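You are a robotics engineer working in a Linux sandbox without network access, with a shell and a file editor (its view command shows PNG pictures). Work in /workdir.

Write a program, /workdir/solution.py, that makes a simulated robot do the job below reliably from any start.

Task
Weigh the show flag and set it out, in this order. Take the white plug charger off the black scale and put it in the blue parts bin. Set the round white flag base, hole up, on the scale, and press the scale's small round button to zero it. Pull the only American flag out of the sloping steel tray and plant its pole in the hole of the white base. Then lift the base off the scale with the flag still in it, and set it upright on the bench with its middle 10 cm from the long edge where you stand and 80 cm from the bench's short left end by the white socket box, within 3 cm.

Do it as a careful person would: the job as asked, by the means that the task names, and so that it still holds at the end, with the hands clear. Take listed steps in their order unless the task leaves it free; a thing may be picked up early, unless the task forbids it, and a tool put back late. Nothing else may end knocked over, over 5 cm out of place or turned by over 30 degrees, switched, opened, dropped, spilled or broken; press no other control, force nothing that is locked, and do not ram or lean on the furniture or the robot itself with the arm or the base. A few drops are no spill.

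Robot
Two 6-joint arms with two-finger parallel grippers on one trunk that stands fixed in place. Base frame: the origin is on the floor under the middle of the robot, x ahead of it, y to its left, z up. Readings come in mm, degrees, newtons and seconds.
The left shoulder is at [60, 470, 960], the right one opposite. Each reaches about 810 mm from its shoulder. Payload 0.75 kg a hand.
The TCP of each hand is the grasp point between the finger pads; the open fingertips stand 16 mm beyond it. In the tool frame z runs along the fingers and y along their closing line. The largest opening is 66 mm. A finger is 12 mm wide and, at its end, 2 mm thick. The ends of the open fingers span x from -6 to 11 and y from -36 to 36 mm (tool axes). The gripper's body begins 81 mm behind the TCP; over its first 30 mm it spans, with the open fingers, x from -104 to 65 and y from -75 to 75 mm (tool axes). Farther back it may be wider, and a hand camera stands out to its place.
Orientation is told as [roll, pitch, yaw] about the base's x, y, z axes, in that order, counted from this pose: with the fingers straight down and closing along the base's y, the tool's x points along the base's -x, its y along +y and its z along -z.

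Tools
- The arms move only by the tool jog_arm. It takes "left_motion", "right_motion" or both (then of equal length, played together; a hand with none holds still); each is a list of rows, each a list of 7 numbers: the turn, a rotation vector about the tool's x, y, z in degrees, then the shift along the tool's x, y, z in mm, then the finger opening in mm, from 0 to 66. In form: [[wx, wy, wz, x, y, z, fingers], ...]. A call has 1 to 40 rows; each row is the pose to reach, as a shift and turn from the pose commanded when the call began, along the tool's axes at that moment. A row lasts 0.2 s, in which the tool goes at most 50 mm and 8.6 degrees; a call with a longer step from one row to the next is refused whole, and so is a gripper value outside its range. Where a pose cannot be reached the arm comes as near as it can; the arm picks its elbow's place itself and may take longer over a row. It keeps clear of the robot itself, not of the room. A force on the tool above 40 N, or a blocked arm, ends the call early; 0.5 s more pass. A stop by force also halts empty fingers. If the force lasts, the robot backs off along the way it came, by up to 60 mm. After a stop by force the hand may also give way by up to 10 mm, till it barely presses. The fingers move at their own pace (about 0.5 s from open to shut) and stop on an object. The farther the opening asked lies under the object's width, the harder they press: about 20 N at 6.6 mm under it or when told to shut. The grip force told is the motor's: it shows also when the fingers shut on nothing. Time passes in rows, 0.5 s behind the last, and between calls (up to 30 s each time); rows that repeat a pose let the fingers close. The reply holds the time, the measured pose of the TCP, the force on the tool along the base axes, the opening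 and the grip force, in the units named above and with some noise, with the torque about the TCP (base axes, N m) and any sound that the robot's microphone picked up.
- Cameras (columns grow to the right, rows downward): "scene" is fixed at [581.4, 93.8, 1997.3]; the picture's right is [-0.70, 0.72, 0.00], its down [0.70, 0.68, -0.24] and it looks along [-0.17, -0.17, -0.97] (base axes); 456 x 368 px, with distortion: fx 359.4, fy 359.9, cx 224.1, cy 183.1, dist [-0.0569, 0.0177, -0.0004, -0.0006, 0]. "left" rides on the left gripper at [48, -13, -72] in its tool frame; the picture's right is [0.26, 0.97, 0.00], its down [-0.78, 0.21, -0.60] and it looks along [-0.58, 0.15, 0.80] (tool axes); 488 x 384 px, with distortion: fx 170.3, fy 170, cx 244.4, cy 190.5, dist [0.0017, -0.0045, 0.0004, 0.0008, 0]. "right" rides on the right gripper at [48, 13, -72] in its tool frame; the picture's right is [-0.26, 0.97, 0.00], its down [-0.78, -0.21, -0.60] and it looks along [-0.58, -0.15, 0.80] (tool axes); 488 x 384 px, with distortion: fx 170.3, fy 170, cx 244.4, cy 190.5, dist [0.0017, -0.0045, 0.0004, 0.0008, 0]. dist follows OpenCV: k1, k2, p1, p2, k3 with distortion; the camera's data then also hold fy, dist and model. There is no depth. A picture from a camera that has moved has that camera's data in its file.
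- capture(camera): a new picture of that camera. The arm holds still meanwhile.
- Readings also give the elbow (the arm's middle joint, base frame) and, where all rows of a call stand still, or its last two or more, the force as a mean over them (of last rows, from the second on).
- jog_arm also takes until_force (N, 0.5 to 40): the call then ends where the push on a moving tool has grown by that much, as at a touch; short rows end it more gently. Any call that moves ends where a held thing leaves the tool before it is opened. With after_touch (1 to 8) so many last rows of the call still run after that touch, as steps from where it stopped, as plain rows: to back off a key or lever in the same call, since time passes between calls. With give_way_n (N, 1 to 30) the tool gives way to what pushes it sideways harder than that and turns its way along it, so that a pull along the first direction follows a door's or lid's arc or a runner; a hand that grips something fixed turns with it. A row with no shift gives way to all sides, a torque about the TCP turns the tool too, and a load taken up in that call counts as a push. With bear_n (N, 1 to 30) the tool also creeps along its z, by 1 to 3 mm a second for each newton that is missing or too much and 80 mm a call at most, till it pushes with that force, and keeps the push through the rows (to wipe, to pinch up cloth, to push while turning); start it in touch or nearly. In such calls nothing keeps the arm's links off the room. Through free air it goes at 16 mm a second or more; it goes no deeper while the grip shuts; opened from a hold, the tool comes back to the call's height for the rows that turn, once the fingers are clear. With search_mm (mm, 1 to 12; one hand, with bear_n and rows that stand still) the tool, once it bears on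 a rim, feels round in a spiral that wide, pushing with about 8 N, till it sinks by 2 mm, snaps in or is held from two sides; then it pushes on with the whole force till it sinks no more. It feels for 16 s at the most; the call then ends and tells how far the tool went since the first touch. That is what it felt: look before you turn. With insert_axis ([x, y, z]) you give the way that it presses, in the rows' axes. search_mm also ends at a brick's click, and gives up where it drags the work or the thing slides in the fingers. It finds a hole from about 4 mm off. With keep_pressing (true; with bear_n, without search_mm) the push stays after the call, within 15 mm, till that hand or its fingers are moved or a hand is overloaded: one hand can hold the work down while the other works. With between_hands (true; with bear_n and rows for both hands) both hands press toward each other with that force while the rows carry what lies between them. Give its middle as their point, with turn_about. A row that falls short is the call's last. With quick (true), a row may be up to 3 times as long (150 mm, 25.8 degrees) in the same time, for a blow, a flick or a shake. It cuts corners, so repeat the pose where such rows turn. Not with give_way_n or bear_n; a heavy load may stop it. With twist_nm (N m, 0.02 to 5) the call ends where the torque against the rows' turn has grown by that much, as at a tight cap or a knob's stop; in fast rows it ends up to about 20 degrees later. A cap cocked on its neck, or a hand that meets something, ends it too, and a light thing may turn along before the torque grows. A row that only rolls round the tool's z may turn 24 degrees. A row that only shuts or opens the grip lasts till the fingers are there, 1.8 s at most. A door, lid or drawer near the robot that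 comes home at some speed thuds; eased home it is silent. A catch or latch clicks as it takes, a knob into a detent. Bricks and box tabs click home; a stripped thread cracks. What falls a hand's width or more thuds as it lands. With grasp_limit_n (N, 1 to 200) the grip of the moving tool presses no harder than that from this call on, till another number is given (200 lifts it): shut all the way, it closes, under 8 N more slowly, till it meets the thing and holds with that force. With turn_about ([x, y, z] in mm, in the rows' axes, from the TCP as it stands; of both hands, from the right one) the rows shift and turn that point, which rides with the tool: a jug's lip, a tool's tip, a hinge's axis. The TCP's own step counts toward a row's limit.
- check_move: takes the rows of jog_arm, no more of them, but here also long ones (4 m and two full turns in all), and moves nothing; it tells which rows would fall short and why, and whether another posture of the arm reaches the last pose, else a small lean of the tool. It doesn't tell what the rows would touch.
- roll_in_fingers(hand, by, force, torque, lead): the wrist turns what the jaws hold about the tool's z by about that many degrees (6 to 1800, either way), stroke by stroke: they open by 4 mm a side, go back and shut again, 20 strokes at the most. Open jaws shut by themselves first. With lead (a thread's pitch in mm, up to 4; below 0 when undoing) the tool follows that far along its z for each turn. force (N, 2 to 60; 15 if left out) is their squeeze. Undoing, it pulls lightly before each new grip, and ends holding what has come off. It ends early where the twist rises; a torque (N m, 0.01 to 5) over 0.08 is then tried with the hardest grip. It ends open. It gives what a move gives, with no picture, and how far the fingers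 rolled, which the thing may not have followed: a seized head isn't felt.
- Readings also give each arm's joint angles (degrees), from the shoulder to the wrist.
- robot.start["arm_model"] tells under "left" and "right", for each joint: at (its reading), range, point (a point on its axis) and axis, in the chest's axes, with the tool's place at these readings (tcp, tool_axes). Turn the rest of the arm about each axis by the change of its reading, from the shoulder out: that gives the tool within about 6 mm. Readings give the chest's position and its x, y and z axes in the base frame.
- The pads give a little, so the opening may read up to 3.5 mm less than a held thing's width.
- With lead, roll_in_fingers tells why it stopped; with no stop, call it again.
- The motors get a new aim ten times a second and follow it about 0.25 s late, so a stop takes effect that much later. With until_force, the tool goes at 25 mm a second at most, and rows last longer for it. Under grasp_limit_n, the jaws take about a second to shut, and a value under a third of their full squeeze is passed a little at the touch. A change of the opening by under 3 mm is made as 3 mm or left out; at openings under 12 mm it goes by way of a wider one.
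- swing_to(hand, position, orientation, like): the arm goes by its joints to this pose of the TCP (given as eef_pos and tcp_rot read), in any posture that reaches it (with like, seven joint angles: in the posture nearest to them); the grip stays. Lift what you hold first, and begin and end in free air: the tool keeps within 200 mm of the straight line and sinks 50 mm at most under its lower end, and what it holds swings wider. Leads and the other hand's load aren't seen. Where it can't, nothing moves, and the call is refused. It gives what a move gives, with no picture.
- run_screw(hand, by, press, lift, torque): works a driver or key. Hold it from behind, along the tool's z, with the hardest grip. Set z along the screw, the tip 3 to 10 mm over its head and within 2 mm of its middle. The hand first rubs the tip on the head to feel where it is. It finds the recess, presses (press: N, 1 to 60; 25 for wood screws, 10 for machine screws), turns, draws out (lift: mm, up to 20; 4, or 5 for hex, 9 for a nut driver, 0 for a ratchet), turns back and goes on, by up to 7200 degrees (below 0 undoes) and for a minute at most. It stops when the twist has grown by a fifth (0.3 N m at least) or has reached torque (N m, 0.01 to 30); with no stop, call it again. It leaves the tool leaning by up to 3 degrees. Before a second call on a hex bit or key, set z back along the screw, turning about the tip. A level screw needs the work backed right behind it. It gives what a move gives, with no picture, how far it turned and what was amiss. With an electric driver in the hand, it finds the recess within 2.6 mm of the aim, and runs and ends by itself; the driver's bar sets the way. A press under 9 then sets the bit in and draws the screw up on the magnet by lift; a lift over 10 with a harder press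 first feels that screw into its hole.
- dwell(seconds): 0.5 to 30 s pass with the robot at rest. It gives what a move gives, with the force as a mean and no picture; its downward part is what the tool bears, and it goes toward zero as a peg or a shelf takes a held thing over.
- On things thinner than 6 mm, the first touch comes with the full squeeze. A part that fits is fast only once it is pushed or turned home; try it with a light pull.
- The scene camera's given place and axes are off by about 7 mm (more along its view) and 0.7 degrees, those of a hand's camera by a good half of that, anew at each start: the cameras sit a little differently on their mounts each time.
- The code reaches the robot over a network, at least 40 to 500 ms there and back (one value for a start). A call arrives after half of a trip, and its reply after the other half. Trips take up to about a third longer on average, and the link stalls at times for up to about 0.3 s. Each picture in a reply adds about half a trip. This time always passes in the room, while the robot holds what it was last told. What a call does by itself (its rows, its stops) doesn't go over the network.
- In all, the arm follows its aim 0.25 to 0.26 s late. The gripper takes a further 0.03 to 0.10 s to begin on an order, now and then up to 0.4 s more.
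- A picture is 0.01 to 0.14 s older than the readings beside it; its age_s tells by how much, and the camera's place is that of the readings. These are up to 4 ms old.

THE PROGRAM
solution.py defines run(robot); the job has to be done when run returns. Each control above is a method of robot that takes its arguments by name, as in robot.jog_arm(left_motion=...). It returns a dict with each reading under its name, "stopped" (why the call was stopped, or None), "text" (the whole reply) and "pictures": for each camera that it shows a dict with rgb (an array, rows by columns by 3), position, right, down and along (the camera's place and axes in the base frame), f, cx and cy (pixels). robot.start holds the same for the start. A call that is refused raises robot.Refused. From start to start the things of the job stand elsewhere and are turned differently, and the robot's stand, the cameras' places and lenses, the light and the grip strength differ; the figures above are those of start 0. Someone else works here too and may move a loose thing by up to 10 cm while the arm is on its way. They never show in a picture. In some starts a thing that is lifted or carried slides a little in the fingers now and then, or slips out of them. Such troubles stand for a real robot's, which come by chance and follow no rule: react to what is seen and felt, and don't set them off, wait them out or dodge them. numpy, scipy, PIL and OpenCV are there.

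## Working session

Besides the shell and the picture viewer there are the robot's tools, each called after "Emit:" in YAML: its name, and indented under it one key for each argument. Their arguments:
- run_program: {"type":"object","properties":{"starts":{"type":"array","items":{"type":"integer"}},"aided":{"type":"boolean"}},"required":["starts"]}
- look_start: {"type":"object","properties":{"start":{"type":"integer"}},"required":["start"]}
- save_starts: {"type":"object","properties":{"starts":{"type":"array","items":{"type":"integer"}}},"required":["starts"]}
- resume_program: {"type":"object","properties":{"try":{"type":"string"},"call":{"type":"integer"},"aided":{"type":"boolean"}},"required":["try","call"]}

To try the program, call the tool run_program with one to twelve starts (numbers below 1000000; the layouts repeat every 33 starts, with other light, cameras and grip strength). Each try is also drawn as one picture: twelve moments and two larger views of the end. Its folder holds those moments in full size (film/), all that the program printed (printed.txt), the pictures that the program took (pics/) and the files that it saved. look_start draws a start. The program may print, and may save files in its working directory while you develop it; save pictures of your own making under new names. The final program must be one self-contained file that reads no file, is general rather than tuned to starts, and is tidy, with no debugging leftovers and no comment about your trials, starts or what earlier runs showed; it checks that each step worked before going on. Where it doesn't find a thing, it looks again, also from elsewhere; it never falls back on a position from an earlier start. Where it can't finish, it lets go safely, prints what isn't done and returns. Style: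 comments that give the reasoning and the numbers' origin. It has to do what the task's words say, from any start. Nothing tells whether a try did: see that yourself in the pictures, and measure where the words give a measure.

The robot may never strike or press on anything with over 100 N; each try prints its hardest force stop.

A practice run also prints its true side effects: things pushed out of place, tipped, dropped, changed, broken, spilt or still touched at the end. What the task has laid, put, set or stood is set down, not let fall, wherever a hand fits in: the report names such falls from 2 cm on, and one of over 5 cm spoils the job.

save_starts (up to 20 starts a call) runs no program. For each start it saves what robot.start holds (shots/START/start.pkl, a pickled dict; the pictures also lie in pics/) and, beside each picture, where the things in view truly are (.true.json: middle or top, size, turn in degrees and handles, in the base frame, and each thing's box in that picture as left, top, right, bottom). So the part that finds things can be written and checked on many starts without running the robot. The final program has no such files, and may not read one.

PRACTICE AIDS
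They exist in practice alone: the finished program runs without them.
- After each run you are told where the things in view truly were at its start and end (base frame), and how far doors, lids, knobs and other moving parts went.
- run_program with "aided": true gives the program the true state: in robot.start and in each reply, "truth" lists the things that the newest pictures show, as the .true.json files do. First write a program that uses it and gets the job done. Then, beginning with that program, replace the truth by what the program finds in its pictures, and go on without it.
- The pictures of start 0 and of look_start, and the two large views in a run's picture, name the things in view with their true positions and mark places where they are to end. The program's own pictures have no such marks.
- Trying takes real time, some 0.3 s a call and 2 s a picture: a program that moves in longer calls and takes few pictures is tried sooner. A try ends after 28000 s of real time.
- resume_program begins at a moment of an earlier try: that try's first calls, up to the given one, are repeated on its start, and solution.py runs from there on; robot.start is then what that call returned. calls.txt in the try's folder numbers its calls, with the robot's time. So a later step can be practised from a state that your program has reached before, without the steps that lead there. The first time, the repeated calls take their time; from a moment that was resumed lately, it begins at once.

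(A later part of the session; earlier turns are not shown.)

View /workdir/runs/018_start1/film.png

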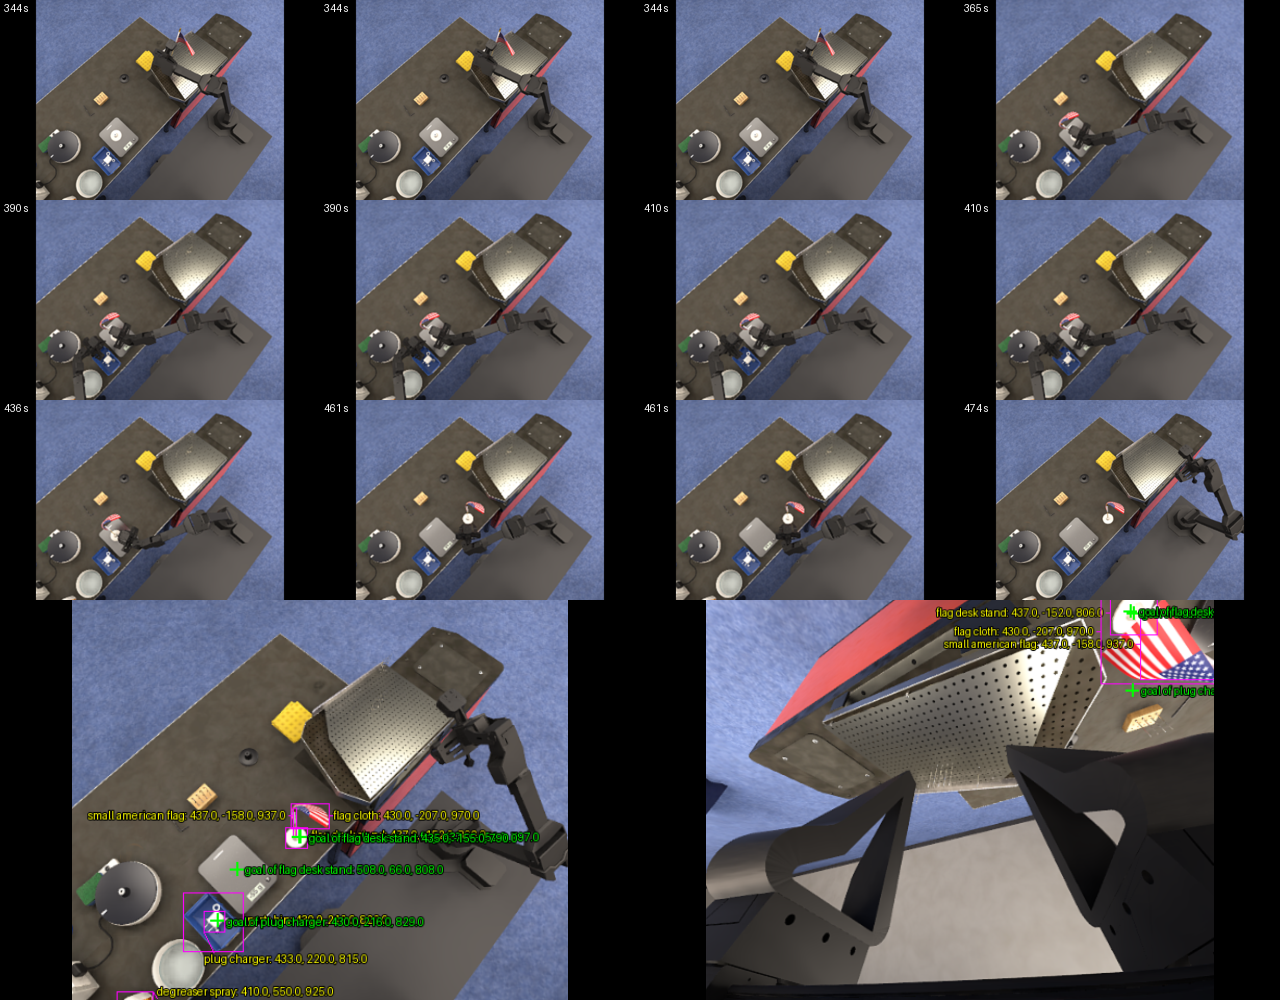

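```bash
cd /workdir && ls && wc -l src/*.py dev/*.py && cat build.py && cat src/10_kin.py src/20_world.py
```

```text
S.py
allthings.py
ba1.py
ba2.py
ba3.py
ba5.pkl
build.py
cal1.py
cal8.pkl
common.py
dev
ds
ed.py
feas.py
feas2.py
fr.py
mk.py
p5.pkl
p5b.pkl
pics
runs
sheet.py
shots
solution.py
src
start0
tab.py
tb.py
tbin.py
tc.py
tc2.py
tc3.py
tc4.py
tcreep.py
td.py
tf.py
tf2.py
tf3.py
tg.py
tp.py
tp2.py
tshape.py
v
vw.py
   152 src/10_kin.py
   261 src/20_world.py
   142 src/30_view.py
   257 src/35_find.py
   155 src/40_calib.py
   181 src/50_arm.py
   228 src/70_cell.py
   171 src/80_move.py
   174 src/85_flag.py
   153 src/90_job.py
    20 dev/e1.py
    25 dev/e2.py
    37 dev/e3.py
    21 dev/e4.py
    67 dev/lib0.py
    22 dev/log.py
    15 dev/state.py
    22 dev/t1.py
    21 dev/t2.py
    24 dev/t3.py
     4 dev/t4.py
     4 dev/t5.py
    13 dev/t6.py
  2169 total
import glob, sys
src=''.join(open(f).read() for f in sorted(glob.glob('/workdir/src/[0-9]*.py')))
for extra in sys.argv[1:]:
    src+='\n\n'+open(f'/workdir/dev/{extra}.py').read()
open('/workdir/solution.py','w').write(src.rstrip()+'\n')
import itertools
from dataclasses import dataclass, replace

import cv2
import numpy as np
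from scipy.ndimage import maximum_filter
from scipy.optimize import least_squares
from scipy.spatial.distance import cdist
from scipy.spatial.transform import Rotation

# Lengths are in mm and angles in degrees, in the robot's base frame unless a comment says otherwise.
SIDES = ("left", "right")
OTHER = {"left": "right", "right": "left"}
UP = np.array([0.0, 0.0, 1.0])


class Setback(Exception):
    """Something did not go as planned: a move was stopped, a thing slipped, or it is not where it was."""


# ---------------------------------------------------------------------------------------------
# Poses and the arms' kinematics
# ---------------------------------------------------------------------------------------------

# Link lengths, joint senses and ranges as robot.start["arm_model"] gives them.
SHOULDER = {"left": np.array([60.0, 470.0, 960.0]), "right": np.array([60.0, -470.0, 960.0])}
SENSE = {"left": np.array([-1, 1, 1, -1, 1, -1.0]), "right": np.ones(6)}
UPPER_ARM, FOREARM, HAND = np.array([59.55, 0.0, 300.0]), 300.0, 199.8
# The ranges used for planning keep 6 degrees off the joints' ends, and keep the elbow and the wrist
# bent: stretched out, either one is singular and the arm no longer follows a straight line.
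JOINT_LOW = np.array([-110, -95, 36, -168, 14, -168.0])
JOINT_HIGH = np.array([110, 64, 165, 168, 120, 168.0])
# About how far the hand's outer parts travel for one degree of each joint, in mm.
JOINT_LEVER = np.array([10, 10, 7, 3, 3.5, 2.0])


def unit(v):
    v = np.asarray(v, float)
    return v / np.linalg.norm(v, axis=-1, keepdims=True)


def wrap(degrees, period=360):
    return (degrees + period / 2) % period - period / 2


def bearing(v):
    """The direction of a vector on the floor plan, from x toward y."""
    return np.degrees(np.arctan2(v[..., 1], v[..., 0]))


def shift(offset):
    """The pose (a 4 x 4 matrix) that only shifts; like all pose functions, it takes stacks too."""
    offset = np.asarray(offset, float)
    pose = np.tile(np.eye(4), offset.shape[:-1] + (1, 1))
    pose[..., :3, 3] = offset
    return pose


def turn(axis, degrees):
    """The pose that only turns, about the axis "x", "y" or "z"."""
    angle = np.radians(degrees)
    i, j = {"x": (1, 2), "y": (2, 0), "z": (0, 1)}[axis]
    pose = np.tile(np.eye(4), np.shape(angle) + (1, 1))
    pose[..., i, i] = pose[..., j, j] = np.cos(angle)
    pose[..., j, i], pose[..., i, j] = np.sin(angle), -np.sin(angle)
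    return pose


def swivel(rotation_vector):
    """The pose that only turns, by a rotation vector in degrees."""
    rotation_vector = np.asarray(rotation_vector, float)
    pose = np.tile(np.eye(4), rotation_vector.shape[:-1] + (1, 1))
    pose[..., :3, :3] = Rotation.from_rotvec(rotation_vector, degrees=True).as_matrix()
    return pose


def turn_of(pose):
    """The rotation vector of a pose, in degrees."""
    return Rotation.from_matrix(pose[..., :3, :3]).as_rotvec(degrees=True)


def pos(pose):
    return pose[..., :3, 3]


def apply(pose, points):
    """Points (n x 3) given in a pose's own axes, in the axes that the pose is given in."""
    return np.asarray(points, float) @ np.swapaxes(pose[..., :3, :3], -1, -2) + pos(pose)[..., None, :]


def inverse(pose):
    return np.linalg.inv(pose)


def aim(azimuth, tilt, roll=0.0):
    """A tool whose fingers lean by tilt from straight down toward azimuth.

    With no roll the fingers close along a level line and the hand's camera is on the underside.
    """
    return turn("z", azimuth) @ turn("y", 180.0 - np.asarray(tilt)) @ turn("z", roll)


def backed(pose, distance):
    """A tool pose drawn back along its fingers."""
    return pose @ shift([0, 0, -distance])


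def raised(pose, height):
    return shift(height * UP) @ pose


def blend(first, last, shares):
    """Poses on the straight way from one pose to another."""
    shares = np.asarray(shares, float)[:, None]
    poses = first @ swivel(shares * turn_of(inverse(first) @ last))
    poses[:, :3, 3] = pos(first) + shares * (pos(last) - pos(first))
    return poses


def links(side, joints):
    """The elbow's place, the wrist's place and the tool's pose at these joint angles."""
    q = np.moveaxis(np.asarray(joints, float), -1, 0)
    elbow = shift(SHOULDER[side]) @ turn("z", q[0]) @ turn("y", q[1]) @ shift(UPPER_ARM)
    wrist = elbow @ turn("y", q[2]) @ shift(FOREARM * UP)
    tool = wrist @ turn("z", q[3]) @ turn("y", q[4]) @ turn("z", q[5]) @ shift(HAND * UP)
    return pos(elbow), pos(wrist), tool


def tool_at(side, joints):
    return links(side, joints)[2]


def joints_for(side, pose):
    """The joint angles for a tool pose, elbow up and wrist bent forward; NaN where out of reach."""
    wrist = pos(pose) - HAND * pose[..., :3, 2] - SHOULDER[side]
    upper, crank = np.linalg.norm(UPPER_ARM), np.degrees(np.arctan2(UPPER_ARM[0], UPPER_ARM[2]))
    span = np.linalg.norm(wrist, axis=-1)
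    with np.errstate(invalid="ignore"):
        bend = np.degrees(np.arccos((span ** 2 - upper ** 2 - FOREARM ** 2) / (2 * upper * FOREARM)))
        rise = np.degrees(np.arccos((span ** 2 + upper ** 2 - FOREARM ** 2) / (2 * upper * span)))
        waist, elbow = bearing(wrist), bend + crank
        shoulder = np.degrees(np.arccos(wrist[..., 2] / span)) - rise - crank
    hand = turn("y", -shoulder - elbow) @ turn("z", -waist) @ pose
    pitch = np.degrees(np.arccos(np.clip(hand[..., 2, 2], -1, 1)))
    roll = np.degrees(np.arctan2(hand[..., 2, 1], -hand[..., 2, 0]))
    return np.stack([waist, shoulder, elbow, bearing(hand[..., :3, 2]), pitch, roll], -1)


def in_range(joints):
    return np.all((joints >= JOINT_LOW) & (joints <= JOINT_HIGH), axis=-1)


# ---------------------------------------------------------------------------------------------
# Shapes: the robot as balls, the room as boxes. Sizes were measured in the hand cameras' pictures.
# ---------------------------------------------------------------------------------------------

BENCH_TOP = 790.0
BENCH_SIZE = np.array([750.0, 1370.0])      # between the outer sides of its white edging
GOAL = np.array([100.0, -800.0, 0.0])       # the task's measures, from the bench's near left corner
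TRAY = shift([204, -1100, 184]) @ turn("x", 13)     # from that corner: the socket in the tray's face

# A thing's own axes start in the middle of its underside, with z up.
SCALE_HEIGHT = 18.0
PAN, BUTTON, DISPLAY = np.array([[18, 0, 18.0], [-86.5, -56, 21], [-86, 0, 18]])
HUB_HEIGHT, HOLE_WIDTH, HOLE_DEPTH = 32.0, 6.0, 25.0
CHARGER_WIDTH = 36.0        # its prongs show poorly, so room is left for them at both ends of its x
# The flag's axes start at the pole's foot, with z along the pole and the cloth toward x.
POLE_LENGTH, POLE_WIDTH, SOCKET_DEPTH, CLOTH_START = 278.0, 5.0, 28.0, 148.0

# Each ball is x, y, z and radius in tool axes. A finger's y counts outward from its pad.
FINGER_BALLS = np.array([
    [-1, 1, 12, 4], [5, 1, 12, 4], [-1, 2, 0, 5], [7, 2, 0, 5], [-3, 4, -14, 6], [11, 4, -14, 6],
    [-4, 5, -28, 7], [15, 5, -28, 7], [-5, 7, -43, 8], [19, 7, -43, 8], [-6, 8, -58, 10],
    [24, 8, -58, 10], [5, 10, -72, 16.0]])
HAND_BALLS = np.array([
    [-8, -52, -102, 26], [-8, -18, -104, 28], [-8, 18, -104, 28], [-8, 52, -102, 26],     # rails
    [-4, 0, -138, 32], [0, 0, -170, 32], [30, 0, -96, 18],                                # wrist
    [-50, 0, -124, 22], [-84, -9, -110, 25], [-84, 9, -110, 25.0]])                       # top block
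CAMERA_BALL = {"left": [53, -13, -80, 15], "right": [53, 13, -80, 15]}
# Along the forearm from the wrist, and along the upper arm from the elbow: share of the way, radius.
FOREARM_BALLS = np.array([[0, 36], [.11, 34], [.22, 34], [.33, 34], [.45, 28], [.56, 28], [.67, 28],
                          [.8, 42], [1, 52]])
UPPER_ARM_BALLS = np.array([[.2, 45], [.4, 45], [.6, 45], [.8, 50], [1, 55]])
NO_BALLS = np.zeros((0, 4))


def ball_row(first, last, radius, count):
    return np.c_[np.linspace(first, last, count), np.full(count, float(radius))]


def moved_balls(pose, balls):
    centres = apply(pose, balls[:, :3])
    return np.concatenate([centres, np.broadcast_to(balls[:, 3:], centres.shape[:-1] + (1,))], -1)


def arm_balls(side, joints, gap, load=NO_BALLS):
    """The balls of an arm, and of what it holds (load, in tool axes), at these joint angles."""
    elbow, wrist, tool = links(side, joints)
    finger = FINGER_BALLS + [0, gap / 2, 0, 0]
    parts = [moved_balls(tool, np.vstack([finger, finger * [1, -1, 1, 1], HAND_BALLS,
                                          CAMERA_BALL[side], load]))]
    for first, last, balls in ((wrist, elbow, FOREARM_BALLS), (elbow, SHOULDER[side], UPPER_ARM_BALLS)):
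        centres = first[..., None, :] + balls[:, :1] * (last - first)[..., None, :]
        parts.append(np.concatenate([centres, np.broadcast_to(balls[:, 1:], centres.shape[:-1] + (1,))], -1))
    return np.concatenate(parts, -2)


def box(pose, x, y, z, rounding=0.0, soft=False):
    """A box that spans the ranges x, y and z of a pose's axes, with rounded edges.

    A soft one never counts as nearer than 10 mm: it is avoided, but brushed if there is no other way.
    """
    low, high = np.array([x, y, z], float).T
    halves = np.maximum((high - low) / 2 - rounding, 0)
    return inverse(pose @ shift((low + high) / 2)), halves, rounding, 10 if soft else -np.inf


def furniture_boxes(bench):
    """The bench with the tray bolted to it, and the space taken by what stands about on it."""
    tray = bench @ TRAY
    tip = tray @ shift([-146, 151, 0])
    slab = (-50, 4)                             # 45 thick, and some room for error in its place
    return [
        box(bench, (0, 750), (-1370, 0), (-300, 0)),
        box(bench, (-25, 310), (-1600, -1020), (0, 110)),               # the tray's legs
        box(tray, (-237, 86), (-420, 60), slab, 5),                     # its face
        box(tip @ turn("z", -17), (0, 222), (-90, 5), slab, 5),         # its pointed upper end
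        box(tip @ turn("z", 25.5), (-100, 0), (-70, 5), slab, 5),
        box(tray, (-237, -150), (40, 112), slab, 5),
        box(tray, (78, 88), (-420, 36), (0, 22)),                       # its far lip
        box(tray, (-36, 12), (-300, -88), (0, 72)),                     # the pins stuck in it
        box(bench, (395, 750), (-1370, 0), (0, 45)),                    # the back row of things
        box(bench, (405, 465), (-720, -630), (0, 105)),                 # ... with a block of needles
        box(bench, (-20, 520), (-175, 100), (0, 290)),                  # bottle, socket box, other flag
        box(bench, (-5, 155), (-350, -190), (-80, 55), 40),             # bowl
        box(bench, (240, 490), (-405, -175), (-80, 70), 40),            # turntable
        box(np.eye(4), (-300, 170), (-700, 700), (600, 835)),           # the robot's own base plate
    ]


def thing_boxes(name, pose):
    if name == "scale":
        return [box(pose, (-110, 110), (-85, 85), (0, SCALE_HEIGHT))]
    if name == "charger":
        return [box(pose, (-22, 22), (-18, 18), (0, 24)), box(pose, (-39, 39), (-12, 12), (9, 15))]
    if name == "base":
        return [box(pose, (-34, 34), (-34, 34), (0, 6)), box(pose, (-12, 12), (-12, 12), (0, HUB_HEIGHT))]
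    if name == "bin":
        return [box(pose, (-75, 75), (-50, -46), (0, 65)), box(pose, (-75, 75), (46, 50), (0, 65)),
                box(pose, (-75, -70), (-50, 50), (0, 65)), box(pose, (70, 75), (-50, 50), (0, 65)),
                box(pose, (-70, 70), (-46, 46), (0, 14))]               # the floor with loose parts
    if name == "pole":
        return [box(pose, (-3, 3), (-3, 3), (0, POLE_LENGTH), 3)]
    return [box(pose, (0, 50), (-12, 12), (CLOTH_START - 10, 255), 10, soft=True),      # the cloth,
            box(pose, (40, 112), (-45, 45), (108, 205), 25, soft=True)]                 # which droops outward


THING_BALLS = {
    "charger": np.array([[x, y, 12, radius] for y in (-6, 6)
                         for x, radius in ((-33, 6), (-11, 13), (0, 13), (11, 13), (33, 6))], float),
    "base": np.array([[30 * np.cos(a), 30 * np.sin(a), 5, 6] for a in np.arange(10) * np.pi / 5]),
    "pole": ball_row([0, 0, 4], [0, 0, POLE_LENGTH], 4, 18),
    "cloth": np.array([[30, 0, 165, 22], [25, 0, 220, 22], [70, 0, 145, 28], [70, 0, 190, 25],
                       [95, 28, 122, 20], [95, -28, 150, 20.0]]),
}


class Space:
    """The obstacles that one arm has to keep clear of, with its finger gap and what it holds."""

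    def __init__(self, side, gap, boxes, balls=NO_BALLS, load=NO_BALLS):
        self.side, self.gap, self.balls, self.load = side, gap, balls, load
        self.frames, self.halves, self.roundings, self.floors = (np.array(part) for part in zip(*boxes))

    def gaps(self, balls):
        """The distances from each box, and from the other arm as a whole, to some balls."""
        outside = np.maximum(np.abs(apply(self.frames, balls[:, :3])) - self.halves[:, None], 0)
        to_boxes = np.sqrt(np.einsum("bnk,bnk->bn", outside, outside)) - self.roundings[:, None]
        to_arm = (cdist(balls[:, :3], self.balls[:, :3]) - self.balls[:, 3]).min(1, initial=1e3)
        return np.vstack([np.maximum(to_boxes - balls[:, 3], self.floors[:, None]), to_arm - balls[:, 3]])

    def distances(self, joints):
        """For each row of joint angles, the distance to each obstacle; -inf if out of range."""
        rows = np.reshape(joints, (-1, 6))
        result = np.full((len(rows), len(self.frames) + 1), -np.inf)
        usable = np.flatnonzero(in_range(rows))
        for first in range(0, len(usable), 100):
            part = usable[first:first + 100]
            apart = self.gaps(arm_balls(self.side, rows[part], self.gap, self.load).reshape(-1, 4))
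            result[part] = apart.reshape(len(apart), len(part), -1).min(2).T
        return result.reshape(np.shape(joints)[:-1] + result.shape[1:])

    def in_sight(self, eye, target, size):
        """Whether no obstacle hides a place, leaving aside what lies within its size of it."""
        points = target + np.arange(size, np.linalg.norm(eye - target), 6)[:, None] * unit(eye - target)
        return not len(points) or self.gaps(np.c_[points, np.full(len(points), 4)]).min() > 0

    def clearance(self, joints):
        return self.distances(joints).min(-1)

    def strain(self, poses, least=1.0):
        """How awkward each tool pose is: about 1 for each near obstacle or nearly straight joint.

        It is infinite out of reach, and with less than the least clearance.
        """
        joints = joints_for(self.side, poses)
        apart = self.distances(joints)
        free = apart.min(-1) >= least
        q = np.moveaxis(joints, -1, 0)
        posture = (np.exp((JOINT_LOW[2] - q[2]) / 12) + np.exp((JOINT_LOW[4] - q[4]) / 10)
                   + (q[3] / 170) ** 4 + (q[5] / 170) ** 4)
        return np.where(free, np.exp(-np.maximum(apart, 0) / 10).sum(-1) + posture, np.inf)

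    def line_strain(self, poses, away, least=1.0):
        """The worst strain on the straight ways from the poses to where a shift puts them."""
        strain = self.strain(poses, least)
        away = np.broadcast_to(away, poses.shape[:-2] + (3,))
        for share in (0.15, 0.4, 0.7, 1.0):
            free = np.isfinite(strain)
            strain[free] = np.maximum(strain[free], self.strain(shift(share * away[free]) @ poses[free], least))
        return strain

    def approach_strain(self, poses, distance):
        """The same for coming straight along the fingers."""
        return self.line_strain(poses, -distance * poses[..., :3, 2])


# ---------------------------------------------------------------------------------------------
# Finding a way
# ---------------------------------------------------------------------------------------------

def find_path(first, last, low, high, lever, clearance, margin, rounds=600):
    """Corners of a free way between two states, by two random trees that grow together; or None.

    lever turns each coordinate into mm of travel. The margin tapers off toward an end that itself
    lies nearer than that to an obstacle.
    """
    rng = np.random.default_rng(0)
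    ends = np.array([first, last], float)
    slack = np.minimum(clearance(ends), margin) - 0.5
    if not np.isfinite(slack).all():
        return None

    def distance(a, b):
        return np.linalg.norm((a - b) * lever, axis=-1)

    def reach(a, b):
        """How far one gets from a toward b, and whether that is all the way."""
        states = np.linspace(a, b, int(distance(a, b) / 10) + 2)
        needed = np.minimum(margin, (slack + 0.1 * distance(states[:, None], ends)).min(1))
        blocked = np.flatnonzero(clearance(states) < needed)
        return (states[max(blocked[0] - 2, 0)], False) if len(blocked) else (b, True)

    def grow(tree, target, limit):
        nearest = int(np.argmin(distance(np.array([node for node, _ in tree]), target)))
        node = tree[nearest][0]
        share = min(1.0, limit / max(distance(node, target), 1e-9))
        state, arrived = reach(node, node + share * (target - node))
        if arrived or distance(state, node) > 5:
            tree.append((state, nearest))
        return arrived

    def branch(tree):
        states, index = [], len(tree) - 1
        while index is not None:
            state, index = tree[index]
            states.append(state)
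        return states

    if reach(*ends)[1]:
        return ends
    trees = [(ends[0], None)], [(ends[1], None)]
    for count in range(rounds):
        mine, theirs = trees[count % 2], trees[1 - count % 2]
        spread = (60 + 2 * count) / lever       # search near the straight way first
        between = ends[0] + rng.uniform() * (ends[1] - ends[0])
        size = len(mine)
        grow(mine, np.clip(between + spread * rng.normal(size=len(lever)), low, high), 200)
        if len(mine) > size and grow(theirs, mine[-1][0], np.inf):
            path = branch(trees[0])[::-1] + branch(trees[1])[1:]
            corners, at = [path[0]], 0
            while at < len(path) - 1:           # cut every corner that can be cut
                at = next(k for k in range(len(path) - 1, at, -1) if k == at + 1 or reach(path[at], path[k])[1])
                corners.append(path[at])
            return np.array(corners)
    return None


def joint_path(space, first, last, margin):
    """A free way between two postures as a list of legs (rows of joint angles), or None."""
    corners = find_path(first, last, JOINT_LOW, JOINT_HIGH, JOINT_LEVER, space.clearance, margin)
    if corners is None:
        return None
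    return [np.linspace(a, b, 30) for a, b in zip(corners, corners[1:])]


def upright_path(space, first, last, margin, ceiling):
    """The like between two tool poses, with no turn but about the vertical, and below a ceiling."""
    heading = first.copy()
    heading[:3, 3] = 0
    swing = turn_of(last @ inverse(first))[2]

    def joints(states):
        return joints_for(space.side, shift(states[..., :3]) @ turn("z", states[..., 3]) @ heading)

    low, high = np.array([200, -900, BENCH_TOP, -120]), np.array([850, 900, ceiling, 120])
    corners = find_path(np.r_[pos(first), 0], np.r_[pos(last), swing], low, high, np.array([1, 1, 1, 4.0]),
                        lambda states: space.clearance(joints(states)), margin)
    if corners is None:
        return None
    return [joints(np.linspace(a, b, 60)) for a, b in zip(corners, corners[1:])]
```

```bash
cd /workdir && cat src/30_view.py src/35_find.py
```

```text
# ---------------------------------------------------------------------------------------------
# Pictures
# ---------------------------------------------------------------------------------------------

def read_joints(reply, side):
    """The six joint angles as the motors tell them; the reading has a dummy in third place."""
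    return np.delete(np.array(reply[side + "_joint angles"], float), 2) * SENSE[side]


def read_pose(reply, side):
    """The tool's pose as the motors tell it."""
    pose = shift(reply[side + "_eef_pos"])
    pose[:3, :3] = Rotation.from_euler("xyz", reply[side + "_tcp_rot"], degrees=True).as_matrix()
    return pose @ aim(0, 0)


class View:
    """One picture with its camera's data, and which of its pixels the robot itself hides."""

    def __init__(self, camera, picture, reply):
        self.camera = camera
        self.rgb = np.asarray(picture["rgb"], np.uint8)
        self.log_rgb = np.log(self.rgb.astype(np.float32) + 8)     # in which the light's level cancels
        self.focal = np.array([picture["f"], picture.get("fy", picture["f"])], float)
        self.centre = np.array([picture["cx"], picture["cy"]], float)
        self.distortion = np.array(picture.get("dist", np.zeros(5)), float)
        self.told_pose = shift(picture["position"])
        self.told_pose[:3, :3] = Rotation.from_matrix(
            np.array([picture["right"], picture["down"], picture["along"]], float).T).as_matrix()
        self.pose = self.told_pose
        self.joints = read_joints(reply, camera) if camera in SIDES else None
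        self.free_depth = np.full(self.rgb.shape[:2], np.inf, np.float32)
        for side in SIDES:
            if side == camera:
                self._hide_fingers(read_pose(reply, side), reply[side + "_finger_gap"])
            else:
                self.hide_balls(arm_balls(side, read_joints(reply, side), reply[side + "_finger_gap"]))

    @property
    def eye(self):
        return pos(self.pose)

    def hide_balls(self, balls, margin=6):
        pixels, depths = self.project(balls[:, :3])
        for k in np.argsort(-depths):
            if depths[k] > 2 * balls[k, 3] and np.isfinite(pixels[k]).all():
                radius = self.focal[0] * (balls[k, 3] + margin) / depths[k]
                cv2.circle(self.free_depth, pixels[k].astype(int).tolist(), int(radius) + 1, float(depths[k]), -1)

    def _hide_fingers(self, tool, gap):
        # Each row: z, the span in x and the thickness of a finger, with 3 mm for the camera's error.
        sections = ((19, (-8, 12), 5), (-52, (-16, 34), 20))
        for sense in (-1, 1):
            corners = [[x, sense * (gap / 2 + y), z] for z, xs, thick in sections for x in xs for y in (-2, thick)]
            seen = apply(inverse(self.pose) @ tool, corners)
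            outline = self.centre + self.focal * seen[:, :2] / np.maximum(seen[:, 2:], 1)
            cv2.fillConvexPoly(self.free_depth, cv2.convexHull(outline.astype(np.int32)), 0.0)

    def project(self, points):
        """Pixels and depths of points; NaN pixels for what is behind or far beside the camera."""
        seen = (np.asarray(points, float) - self.eye) @ self.pose[:3, :3]
        depth = seen[..., 2]
        x, y = (seen[..., k] / np.maximum(depth, 1e-3) for k in (0, 1))
        r2 = np.where((depth > 5) & (x * x + y * y < 4), x * x + y * y, np.nan)
        k1, k2, p1, p2, k3 = self.distortion
        radial = 1 + r2 * (k1 + r2 * (k2 + r2 * k3))
        bent = np.stack([x * radial + 2 * p1 * x * y + p2 * (r2 + 2 * x * x),
                         y * radial + p1 * (r2 + 2 * y * y) + 2 * p2 * x * y], -1)
        return self.centre + self.focal * bent, depth

    def sample(self, image, pixels, outside=np.nan):
        """The image's values at pixels (a two-dimensional array of them)."""
        places = np.nan_to_num(pixels, nan=-9).astype(np.float32)
        return cv2.remap(image, places, None, cv2.INTER_LINEAR, borderValue=(outside,) * 4)

    def sees(self, points):
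        """Which points lie in the picture and are not hidden by the robot."""
        pixels, depth = self.project(points)
        column, row = np.moveaxis(np.nan_to_num(pixels, nan=-9).round().astype(int), -1, 0)
        height, width = self.free_depth.shape
        inside = (column > 1) & (column < width - 2) & (row > 1) & (row < height - 2)
        return inside & (depth < self.free_depth[row * inside, column * inside])

    def look_up(self, points):
        """The log colours at a two-dimensional array of points; NaN where they are not seen."""
        colours = self.sample(self.log_rgb, self.project(points)[0])
        colours[~self.sees(points)] = np.nan
        return colours

    def bearings(self, points):
        """Unit vectors toward points, in the camera's own axes."""
        return unit((points - self.eye) @ self.pose[:3, :3])


def level_grid(x, y, z, step):
    """The points of a level rectangle; looked up in a view they give a picture as from above."""
    xs, ys = np.meshgrid(np.arange(x[0], x[1], step), np.arange(y[0], y[1], step), indexing="ij")
    return np.stack([xs, ys, np.full_like(xs, z)], -1)


def lightness(log_rgb):
    return log_rgb.mean(-1)


def blueness(log_rgb):
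    return log_rgb[..., 2] - log_rgb[..., 0]


def find_bench(views, play):
    """The pose of the bench's near left corner, or None; play is how far the views may be off.

    Its sides show as a step from the brown top to white edging and, but for the near side where
    the frame may show, on to blue floor. The bench stands square to the robot.
    """
    step = 2.5
    grid = level_grid((150, 1350), (-1300, 1150), BENCH_TOP, step)
    colours = np.array([view.look_up(grid) for view in views])
    light, blue = lightness(colours), blueness(colours)
    sides = []
    for axis, inward in ((1, 1), (1, -1), (2, -1), (2, 1)):         # near, far, left, right
        def inside(image, distance):
            return np.roll(image, -inward * round(distance / step), axis)
        edging = np.minimum(inside(light, 2.5) - inside(light, 10), inside(light, 2.5) - inside(light, -5) + 0.3)
        floor = inside(blue, -5) - inside(blue, 10)
        brown = np.abs(inside(blue, 10) - inside(blue, 30)) + np.abs(inside(light, 10) - inside(light, 30)) < 0.25
        line = np.nan_to_num(np.clip(edging / 0.4, 0, 1) + np.clip(floor / 0.5 - 0.2, 0, 1)) * brown
        sides.append(np.cumsum(line.max(0), 2 - axis) * step)
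    deep, long = np.round(BENCH_SIZE / step).astype(int)
    i, j = np.meshgrid(np.arange(grid.shape[0] - deep), np.arange(long, grid.shape[1]), indexing="ij")
    near = sides[0][i, j] - sides[0][i, j - long * 2 // 3]          # the tray hides the rest
    far = sides[1][i + deep, j] - sides[1][i + deep, j - long]
    left = sides[2][i + deep, j] - sides[2][i, j]
    right = sides[3][i + deep, j - long] - sides[3][i + deep * 2 // 5, j - long]
    # The near and left sides set the corner; their opposites need to fit only within the play.
    size = 2 * round(play / step) + 1
    far, right = (0.6 * maximum_filter(side, size) + 0.1 * side for side in (far, right))
    best = np.unravel_index(np.argmax(near + far + left + right), i.shape)
    if min(near[best] + far[best], left[best] + right[best]) < 100:
        return None
    return shift(grid[i[best], j[best]])


# ---------------------------------------------------------------------------------------------
# Finding the things by their outlines
# ---------------------------------------------------------------------------------------------

def slab(length, width, rounding, *heights, middle=0.0):
    """Points round a rectangle with rounded corners (or a circle), at each of these heights."""
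    angles = np.radians(np.arange(7.5, 360, 15))
    ring = np.c_[np.cos(angles), np.sin(angles)]
    ring = rounding * ring + np.sign(ring) * (np.array([length, width]) / 2 - rounding) + [middle, 0]
    return np.vstack([np.c_[ring, np.full(len(ring), float(z))] for z in heights])


@dataclass
class Appearance:
    """What tells a thing from its surroundings in a picture."""

    tone: object        # the quality of colour in which it differs from them
    parts: list         # convex parts, the whole first: their points, and +1 if they are higher in tone, 0 if either way
    face: float         # the height of the outline that is seen from straight above
    yaws: np.ndarray    # the ways it may be turned


APPEARANCES = {
    # The scale is black, but where it mirrors a lamp it is lighter than the bench.
    "scale": Appearance(lightness, [(np.vstack([slab(222, 172, 20, 3), slab(217, 167, 20, SCALE_HEIGHT)]), 0),
                                    (slab(25, 61, 1, SCALE_HEIGHT, middle=DISPLAY[0]), 1)],
                        SCALE_HEIGHT, np.arange(-60, 61, 3)),
    "charger": Appearance(lightness, [(slab(42, 36, 5, 3, 23), 1)], 23, np.arange(0, 180, 10)),
    "base": Appearance(lightness, [(slab(71, 71, 35.5, 4.5), 1)], 4.5, np.zeros(1)),
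    "bin": Appearance(blueness, [(np.vstack([slab(140, 90, 2, 0), slab(146, 98, 6, 64)]), 1)], 64, np.arange(0, 180, 3)),
}


def silhouette(points, eye, count):
    """Even steps round the outline of a convex part as an eye sees it, and the outward directions."""
    nearest = np.clip(eye, points.min(0), points.max(0)) - eye      # looking this way, all of it lies ahead
    axes = np.linalg.svd([nearest])[2]
    rays = (points - eye) @ axes.T
    corners = points[cv2.convexHull(np.float32(rays[:, 1:] / rays[:, :1]), returnPoints=False)[:, 0]]
    sides = np.roll(corners, -1, 0) - corners
    lengths = np.linalg.norm(sides, axis=1)
    marks = (np.arange(count) + 0.5) / count * lengths.sum()
    k = np.searchsorted(np.cumsum(lengths), marks)
    spots = corners[k] + sides[k] * (1 - (np.cumsum(lengths)[k] - marks) / lengths[k])[:, None]
    outward = unit(np.cross(sides[k], spots - eye))
    return spots, outward * np.sign((outward * (spots - points.mean(0))).sum(1))[:, None]


def pixel_size(view, points):
    """How many mm of a level surface one pixel covers there, in the worse direction."""
    rays = points - view.eye
    return (rays * rays).sum(-1) / np.maximum(-rays[..., 2], 1) / view.focal[0]


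def likely_poses(look, views, area, floor, count=4):
    """The places within an area where the edges seen from above best follow the thing's outline."""
    step = 2.5
    reach = int(max(np.linalg.norm(points[:, :2], axis=1).max() for points, _ in look.parts) / step) + 2
    grid = level_grid(*(np.array(area) + [-reach * step, reach * step]), floor + look.face, step)
    edges, weights = 0, 1e-3
    for view in views:
        slope = np.array(np.gradient(cv2.GaussianBlur(look.tone(view.look_up(grid)), (5, 5), 1)))
        weight = np.isfinite(slope).all(0) / (4 + pixel_size(view, grid) ** 2)
        edges = edges + np.nan_to_num(slope / (np.hypot(*slope) + 0.04)) * weight      # any clear edge counts alike
        weights = weights + weight
    scores = []
    for yaw in look.yaws:
        kernel = np.zeros((2, 2 * reach + 1, 2 * reach + 1))
        for points, sign in look.parts:
            spots, outward = silhouette(apply(turn("z", yaw), points), 5000 * UP, 60)
            for (i, j), normal in zip(np.round(spots[:, :2] / step).astype(int) + reach, outward[:, :2]):
                kernel[:, i, j] -= (sign or -1) * normal
        scores.append(sum(cv2.filter2D(edges[k] / weights, -1, kernel[k]) for k in (0, 1))[reach:-reach, reach:-reach])
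    best = np.max(scores, 0)
    peaks = np.argwhere(best == maximum_filter(best, 9))
    return [shift([*grid[i + reach, j + reach, :2], floor]) @ turn("z", look.yaws[np.argmax([s[i, j] for s in scores])])
            for i, j in sorted(peaks, key=lambda ij: -best[tuple(ij)])[:count]]


def edge_offsets(view, tone, pose, points, sign, search):
    """Looks across a convex part's outline for its edge, up to search mm to either side.

    Returns rows of a point on the outline, the outward direction, how far out the edge was found
    (NaN if not at all) and the size of a pixel there; none for what the view does not show.
    """
    spots, outward = silhouette(points, pos(inverse(pose) @ view.pose), 48)
    spots, outward = apply(pose, spots), outward @ pose[:3, :3].T
    size = 1 / np.linalg.norm(view.project(spots + outward)[0] - view.project(spots)[0], axis=1)
    across = np.arange(-1, 1.001, 1 / 16) * (search + 2 * size[:, None])
    samples = spots[:, None] + across[..., None] * outward[:, None]
    drop = (tone(view.look_up(samples - 0.7 * size[:, None, None] * outward[:, None]))
            - tone(view.look_up(samples + 0.7 * size[:, None, None] * outward[:, None])))
    seen = np.isfinite(drop[:, 10:-10]).all(1) & (size < 5)
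    drop = np.nan_to_num(drop if sign else np.abs(drop))
    # Of several edges the nearer one is preferred; its place is the middle of the drop's peak.
    peak = np.argmax(np.minimum(drop, 0.5 + 0.1 * drop) * np.hanning(45)[6:-6], axis=1)[:, None]
    height, place = np.take_along_axis(drop, peak, 1), np.take_along_axis(across, peak, 1)
    mass = np.maximum(drop - height / 2, 1e-9) * (np.abs(across - place) < 2 * size[:, None]) + 1e-12
    offset = np.where(height[:, 0] > 0.06, (mass * across).sum(1) / mass.sum(1), np.nan)
    return np.c_[spots, outward, offset, size][seen]


def fit_outline(look, views, pose, searches=(6, 3, 1.5)):
    """Shifts and turns a thing on its support till its outlines lie on edges in the sharpest views.

    Also tells the share of the outline that then does, for its worst part; NaN if too little is in sight.
    """
    views = sorted((view for view in views if view.sees(apply(pose, look.parts[0][0])).mean() > 0.3),
                   key=lambda view: pixel_size(view, pos(pose)))[:8]
    for search in searches:
        parts = [np.vstack([np.zeros((0, 8))] + [edge_offsets(view, look.tone, pose, *part, search) for view in views])
                 for part in look.parts]
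        if len(parts[0]) < 20:
            return pose, np.nan
        parts = [part for part in parts if len(part) >= 20]
        spots, outward, offset, size = (np.vstack(parts)[:, k] for k in (slice(0, 3), slice(3, 6), 6, 7))
        # Unknowns: x, y, the turn (as mm at 50 mm), and how far blur and bloom widen every outline.
        effect = np.c_[outward[:, :2], np.cross(spots - pos(pose), outward)[:, 2] / 50, size]
        noise = np.hypot(0.5, 0.4 * size)
        change = np.zeros(4)
        for spread in np.geomspace(2 * search, 1.5, 6):
            miss = np.nan_to_num((offset - effect @ change) / noise, nan=np.inf)
            weight = 1 / noise ** 2 / (1 + (miss / spread) ** 2) ** 2
            change = np.linalg.solve(effect.T @ (effect * weight[:, None]) + np.diag([0.1, 0.1, 1, 5]),
                                     effect.T @ (weight * np.nan_to_num(offset)))
        pose = shift([*change[:2], 0]) @ pose @ turn("z", np.degrees(change[2] / 50) * (len(look.yaws) > 1))
    owner = np.repeat(np.arange(len(parts)), [len(part) for part in parts])
    return pose, (np.bincount(owner, (np.abs(miss) < 1.5) / noise ** 2) / np.bincount(owner, 1 / noise ** 2)).min()


def trim_bench(views, bench):
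    """The bench's corner to about 2 mm, from its thin white edging in steep views; or None."""
    offsets = np.arange(-60, 61.0)
    corner = []
    for across, along, span in ((0, 1, (-900, -20)), (1, 0, (20, 730))):
        points = np.zeros((60, len(offsets), 3))
        points[..., across], points[..., along] = offsets, np.linspace(*span, 60)[:, None]
        points = apply(bench, points)
        profile = np.zeros(len(offsets))
        for view in views:
            light = lightness(view.look_up(points))
            ridge = light - np.maximum(np.roll(light, 7, 1), np.roll(light, -7, 1))
            profile += np.nan_to_num(np.clip(ridge, 0, 0.5) * (pixel_size(view, points) < 5)).sum(0)
        best = 8 + int(np.argmax(profile[8:-8]))
        if profile[best] < 1 + 2 * np.median(profile):
            return None
        corner.append(offsets[best])
    return bench @ shift([corner[0] + 4, corner[1] - 4, 0])     # the top begins inside the edging


def ink_width(view, scale):
    """How wide the writing on the scale's display is, or NaN where glare or the robot hides it."""
    patch = apply(scale @ shift(DISPLAY), level_grid((-8, 8), (-27, 27), 0, 0.5))
    light = lightness(view.look_up(patch))
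    if not np.isfinite(light).all():
        return np.nan
    ink = np.percentile(light, 85) - light.min(0)
    columns = 0.5 * np.flatnonzero(ink > 0.45 * ink.max()) - 27
    centred = abs(columns[0] + columns[-1]) < 7                 # as it is when none of it is washed out
    return np.ptp(columns) if centred and ink.max() > 0.25 else np.nan


def best_line(scores, limit):
    """The straight line down an image that gathers the highest score: its end columns, from the middle."""
    ends = np.array(list(itertools.product(range(-limit, limit + 1), repeat=2)))
    share = np.linspace(0, 1, len(scores))
    columns = np.round(ends[:, :1] * (1 - share) + ends[:, 1:] * share).astype(int) + scores.shape[1] // 2
    totals = np.nan_to_num(scores)[np.arange(len(scores)), columns].mean(1)
    return ends[totals >= totals.max() - 0.02 * np.ptp(totals)].mean(0), totals.max()


def pole_ridge(view, points, across):
    """From 0 to 1, how much warmer in colour a view is at these points than just beside the pole."""
    beside = POLE_WIDTH / 2 + 2 * view.project(points[0, 0])[1] / view.focal[0]
    middle, one, other = (blueness(view.look_up(points + k * beside * across)) for k in (0, -1, 1))
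    return np.clip((np.minimum(one, other) - middle) / 0.15, 0, 1)


def sight_pole(view, flag, span, search):
    """Where a view shows the bare pole between two heights, within search mm of its expected place.

    Returns the direction across the pole in that view and two points on it, or None.
    """
    spine = apply(flag, np.linspace(*span, 40)[:, None] * UP)
    seen = np.flatnonzero(view.sees(spine))
    if len(seen) < 12:
        return None
    ends = spine[seen[[0, -1]]]
    across = unit(np.cross(flag[:3, 2], ends[0] - view.eye))

    def strip(step, limit):
        return np.linspace(*ends, 40)[:, None] + np.arange(-limit, limit + 1)[:, None] * step * across

    # First by its tan colour, then finely by its two edges.
    limit = int(search / 0.7)
    columns, share = best_line(pole_ridge(view, strip(0.7, limit), across), limit)
    if share < 0.35:
        return None
    ends = ends + 0.7 * columns[:, None] * across
    points, half_pixel = strip(0.08, 15), 0.6 * view.project(ends.mean(0))[1] / view.focal[0] * across
    edges = [np.linalg.norm(view.look_up(points + rim + half_pixel) - view.look_up(points + rim - half_pixel), axis=-1)
             for rim in (POLE_WIDTH / 2 * across, -POLE_WIDTH / 2 * across)]
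    columns, _ = best_line(sum(edge / (edge.max(1, keepdims=True) + 0.1) for edge in edges), 15)
    return across, ends + 0.08 * columns[:, None] * across


def fit_pole(views, flag, span, search, lean):
    """The flag's pose from views of its pole, and the number of views that show it.

    It is expected within search mm and about lean degrees; what the views leave open stays as it was.
    """
    for reach in (search, 3):
        sightings = [seen for view in views if (seen := sight_pole(view, flag, span, reach))]
        # Unknowns: the sideways shift at the span's two ends, in the flag's own x and y.
        # A sighting is good to 0.4 mm, which sets the weight of what was expected.
        expected = np.array([[1, 1] / np.float64(search), [1, -1] / np.radians(lean * np.diff(span))])
        effect, offset = [0.4 * np.kron(expected, np.eye(2))], [np.zeros(4)]
        for across, points in sightings:
            across, points = across @ flag[:3, :3], apply(inverse(flag), points)
            share = (points[:, 2:] - span[0]) / (span[1] - span[0])
            effect.append(np.c_[(1 - share) * across[:2], share * across[:2]])
            offset.append(points @ across)
        shifts = np.linalg.lstsq(np.vstack(effect), np.concatenate(offset), rcond=None)[0]
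        low, high = np.c_[shifts.reshape(2, 2), span]
        flag = flag @ shift(low) @ swivel(np.degrees(np.cross(UP, unit(high - low)))) @ shift(-span[0] * UP)
    return flag, len(sightings)


def sight_hole(view, base, search=6.0):
    """Where a view shows the dark hole in the white hub's top, or None."""
    step, reach = 0.25, search + 6
    grid = apply(base, level_grid((-reach, reach + step), (-reach, reach + step), HUB_HEIGHT, step))
    if view.sees(grid).mean() < 0.6:
        return None
    light = lightness(view.sample(view.log_rgb, view.project(grid)[0], 6.0))
    dark = np.clip(np.percentile(light, 90) - light, 0, 0.3)    # the hole's lit side counts like its shaded one
    radius = np.hypot(*np.mgrid[-24:25, -24:25]) * step
    inside, ring = radius < HOLE_WIDTH / 2, (radius > HOLE_WIDTH / 2 + 0.5) & (radius < 6)
    fit = cv2.matchTemplate(dark, np.float32(inside / inside.sum() - ring / ring.sum()), cv2.TM_CCORR)
    if fit.max() < 0.08:
        return None
    return np.average(grid[24:-24, 24:-24].reshape(-1, 3), 0, np.maximum(fit - 0.8 * fit.max(), 0).ravel())


def foot_height(view, flag, search=35.0):
    """How far up the flag's own axis a view shows the pole to begin, or NaN."""
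    heights = np.arange(-search, search, 0.5)
    spine = apply(flag, heights[:, None] * UP)
    sight = unit(pos(flag) - view.eye)
    ridge = pole_ridge(view, spine[:, None], unit(np.cross(flag[:3, 2], sight)))[:, 0]
    start = int(np.argmax(np.cumsum(np.where(ridge < 0.4, -3, np.nan_to_num(ridge))[::-1])[::-1]))
    if start < 6 or not np.isfinite(ridge[start - 6:start + 6]).all() or ridge[start:start + 20].mean() < 0.5:
        return np.nan
    steepness = abs(sight @ flag[:3, 2])        # seen aslant, the round end seems to reach farther
    return heights[start] + 0.7 * POLE_WIDTH / 2 * steepness / np.sqrt(1 - steepness ** 2)
```

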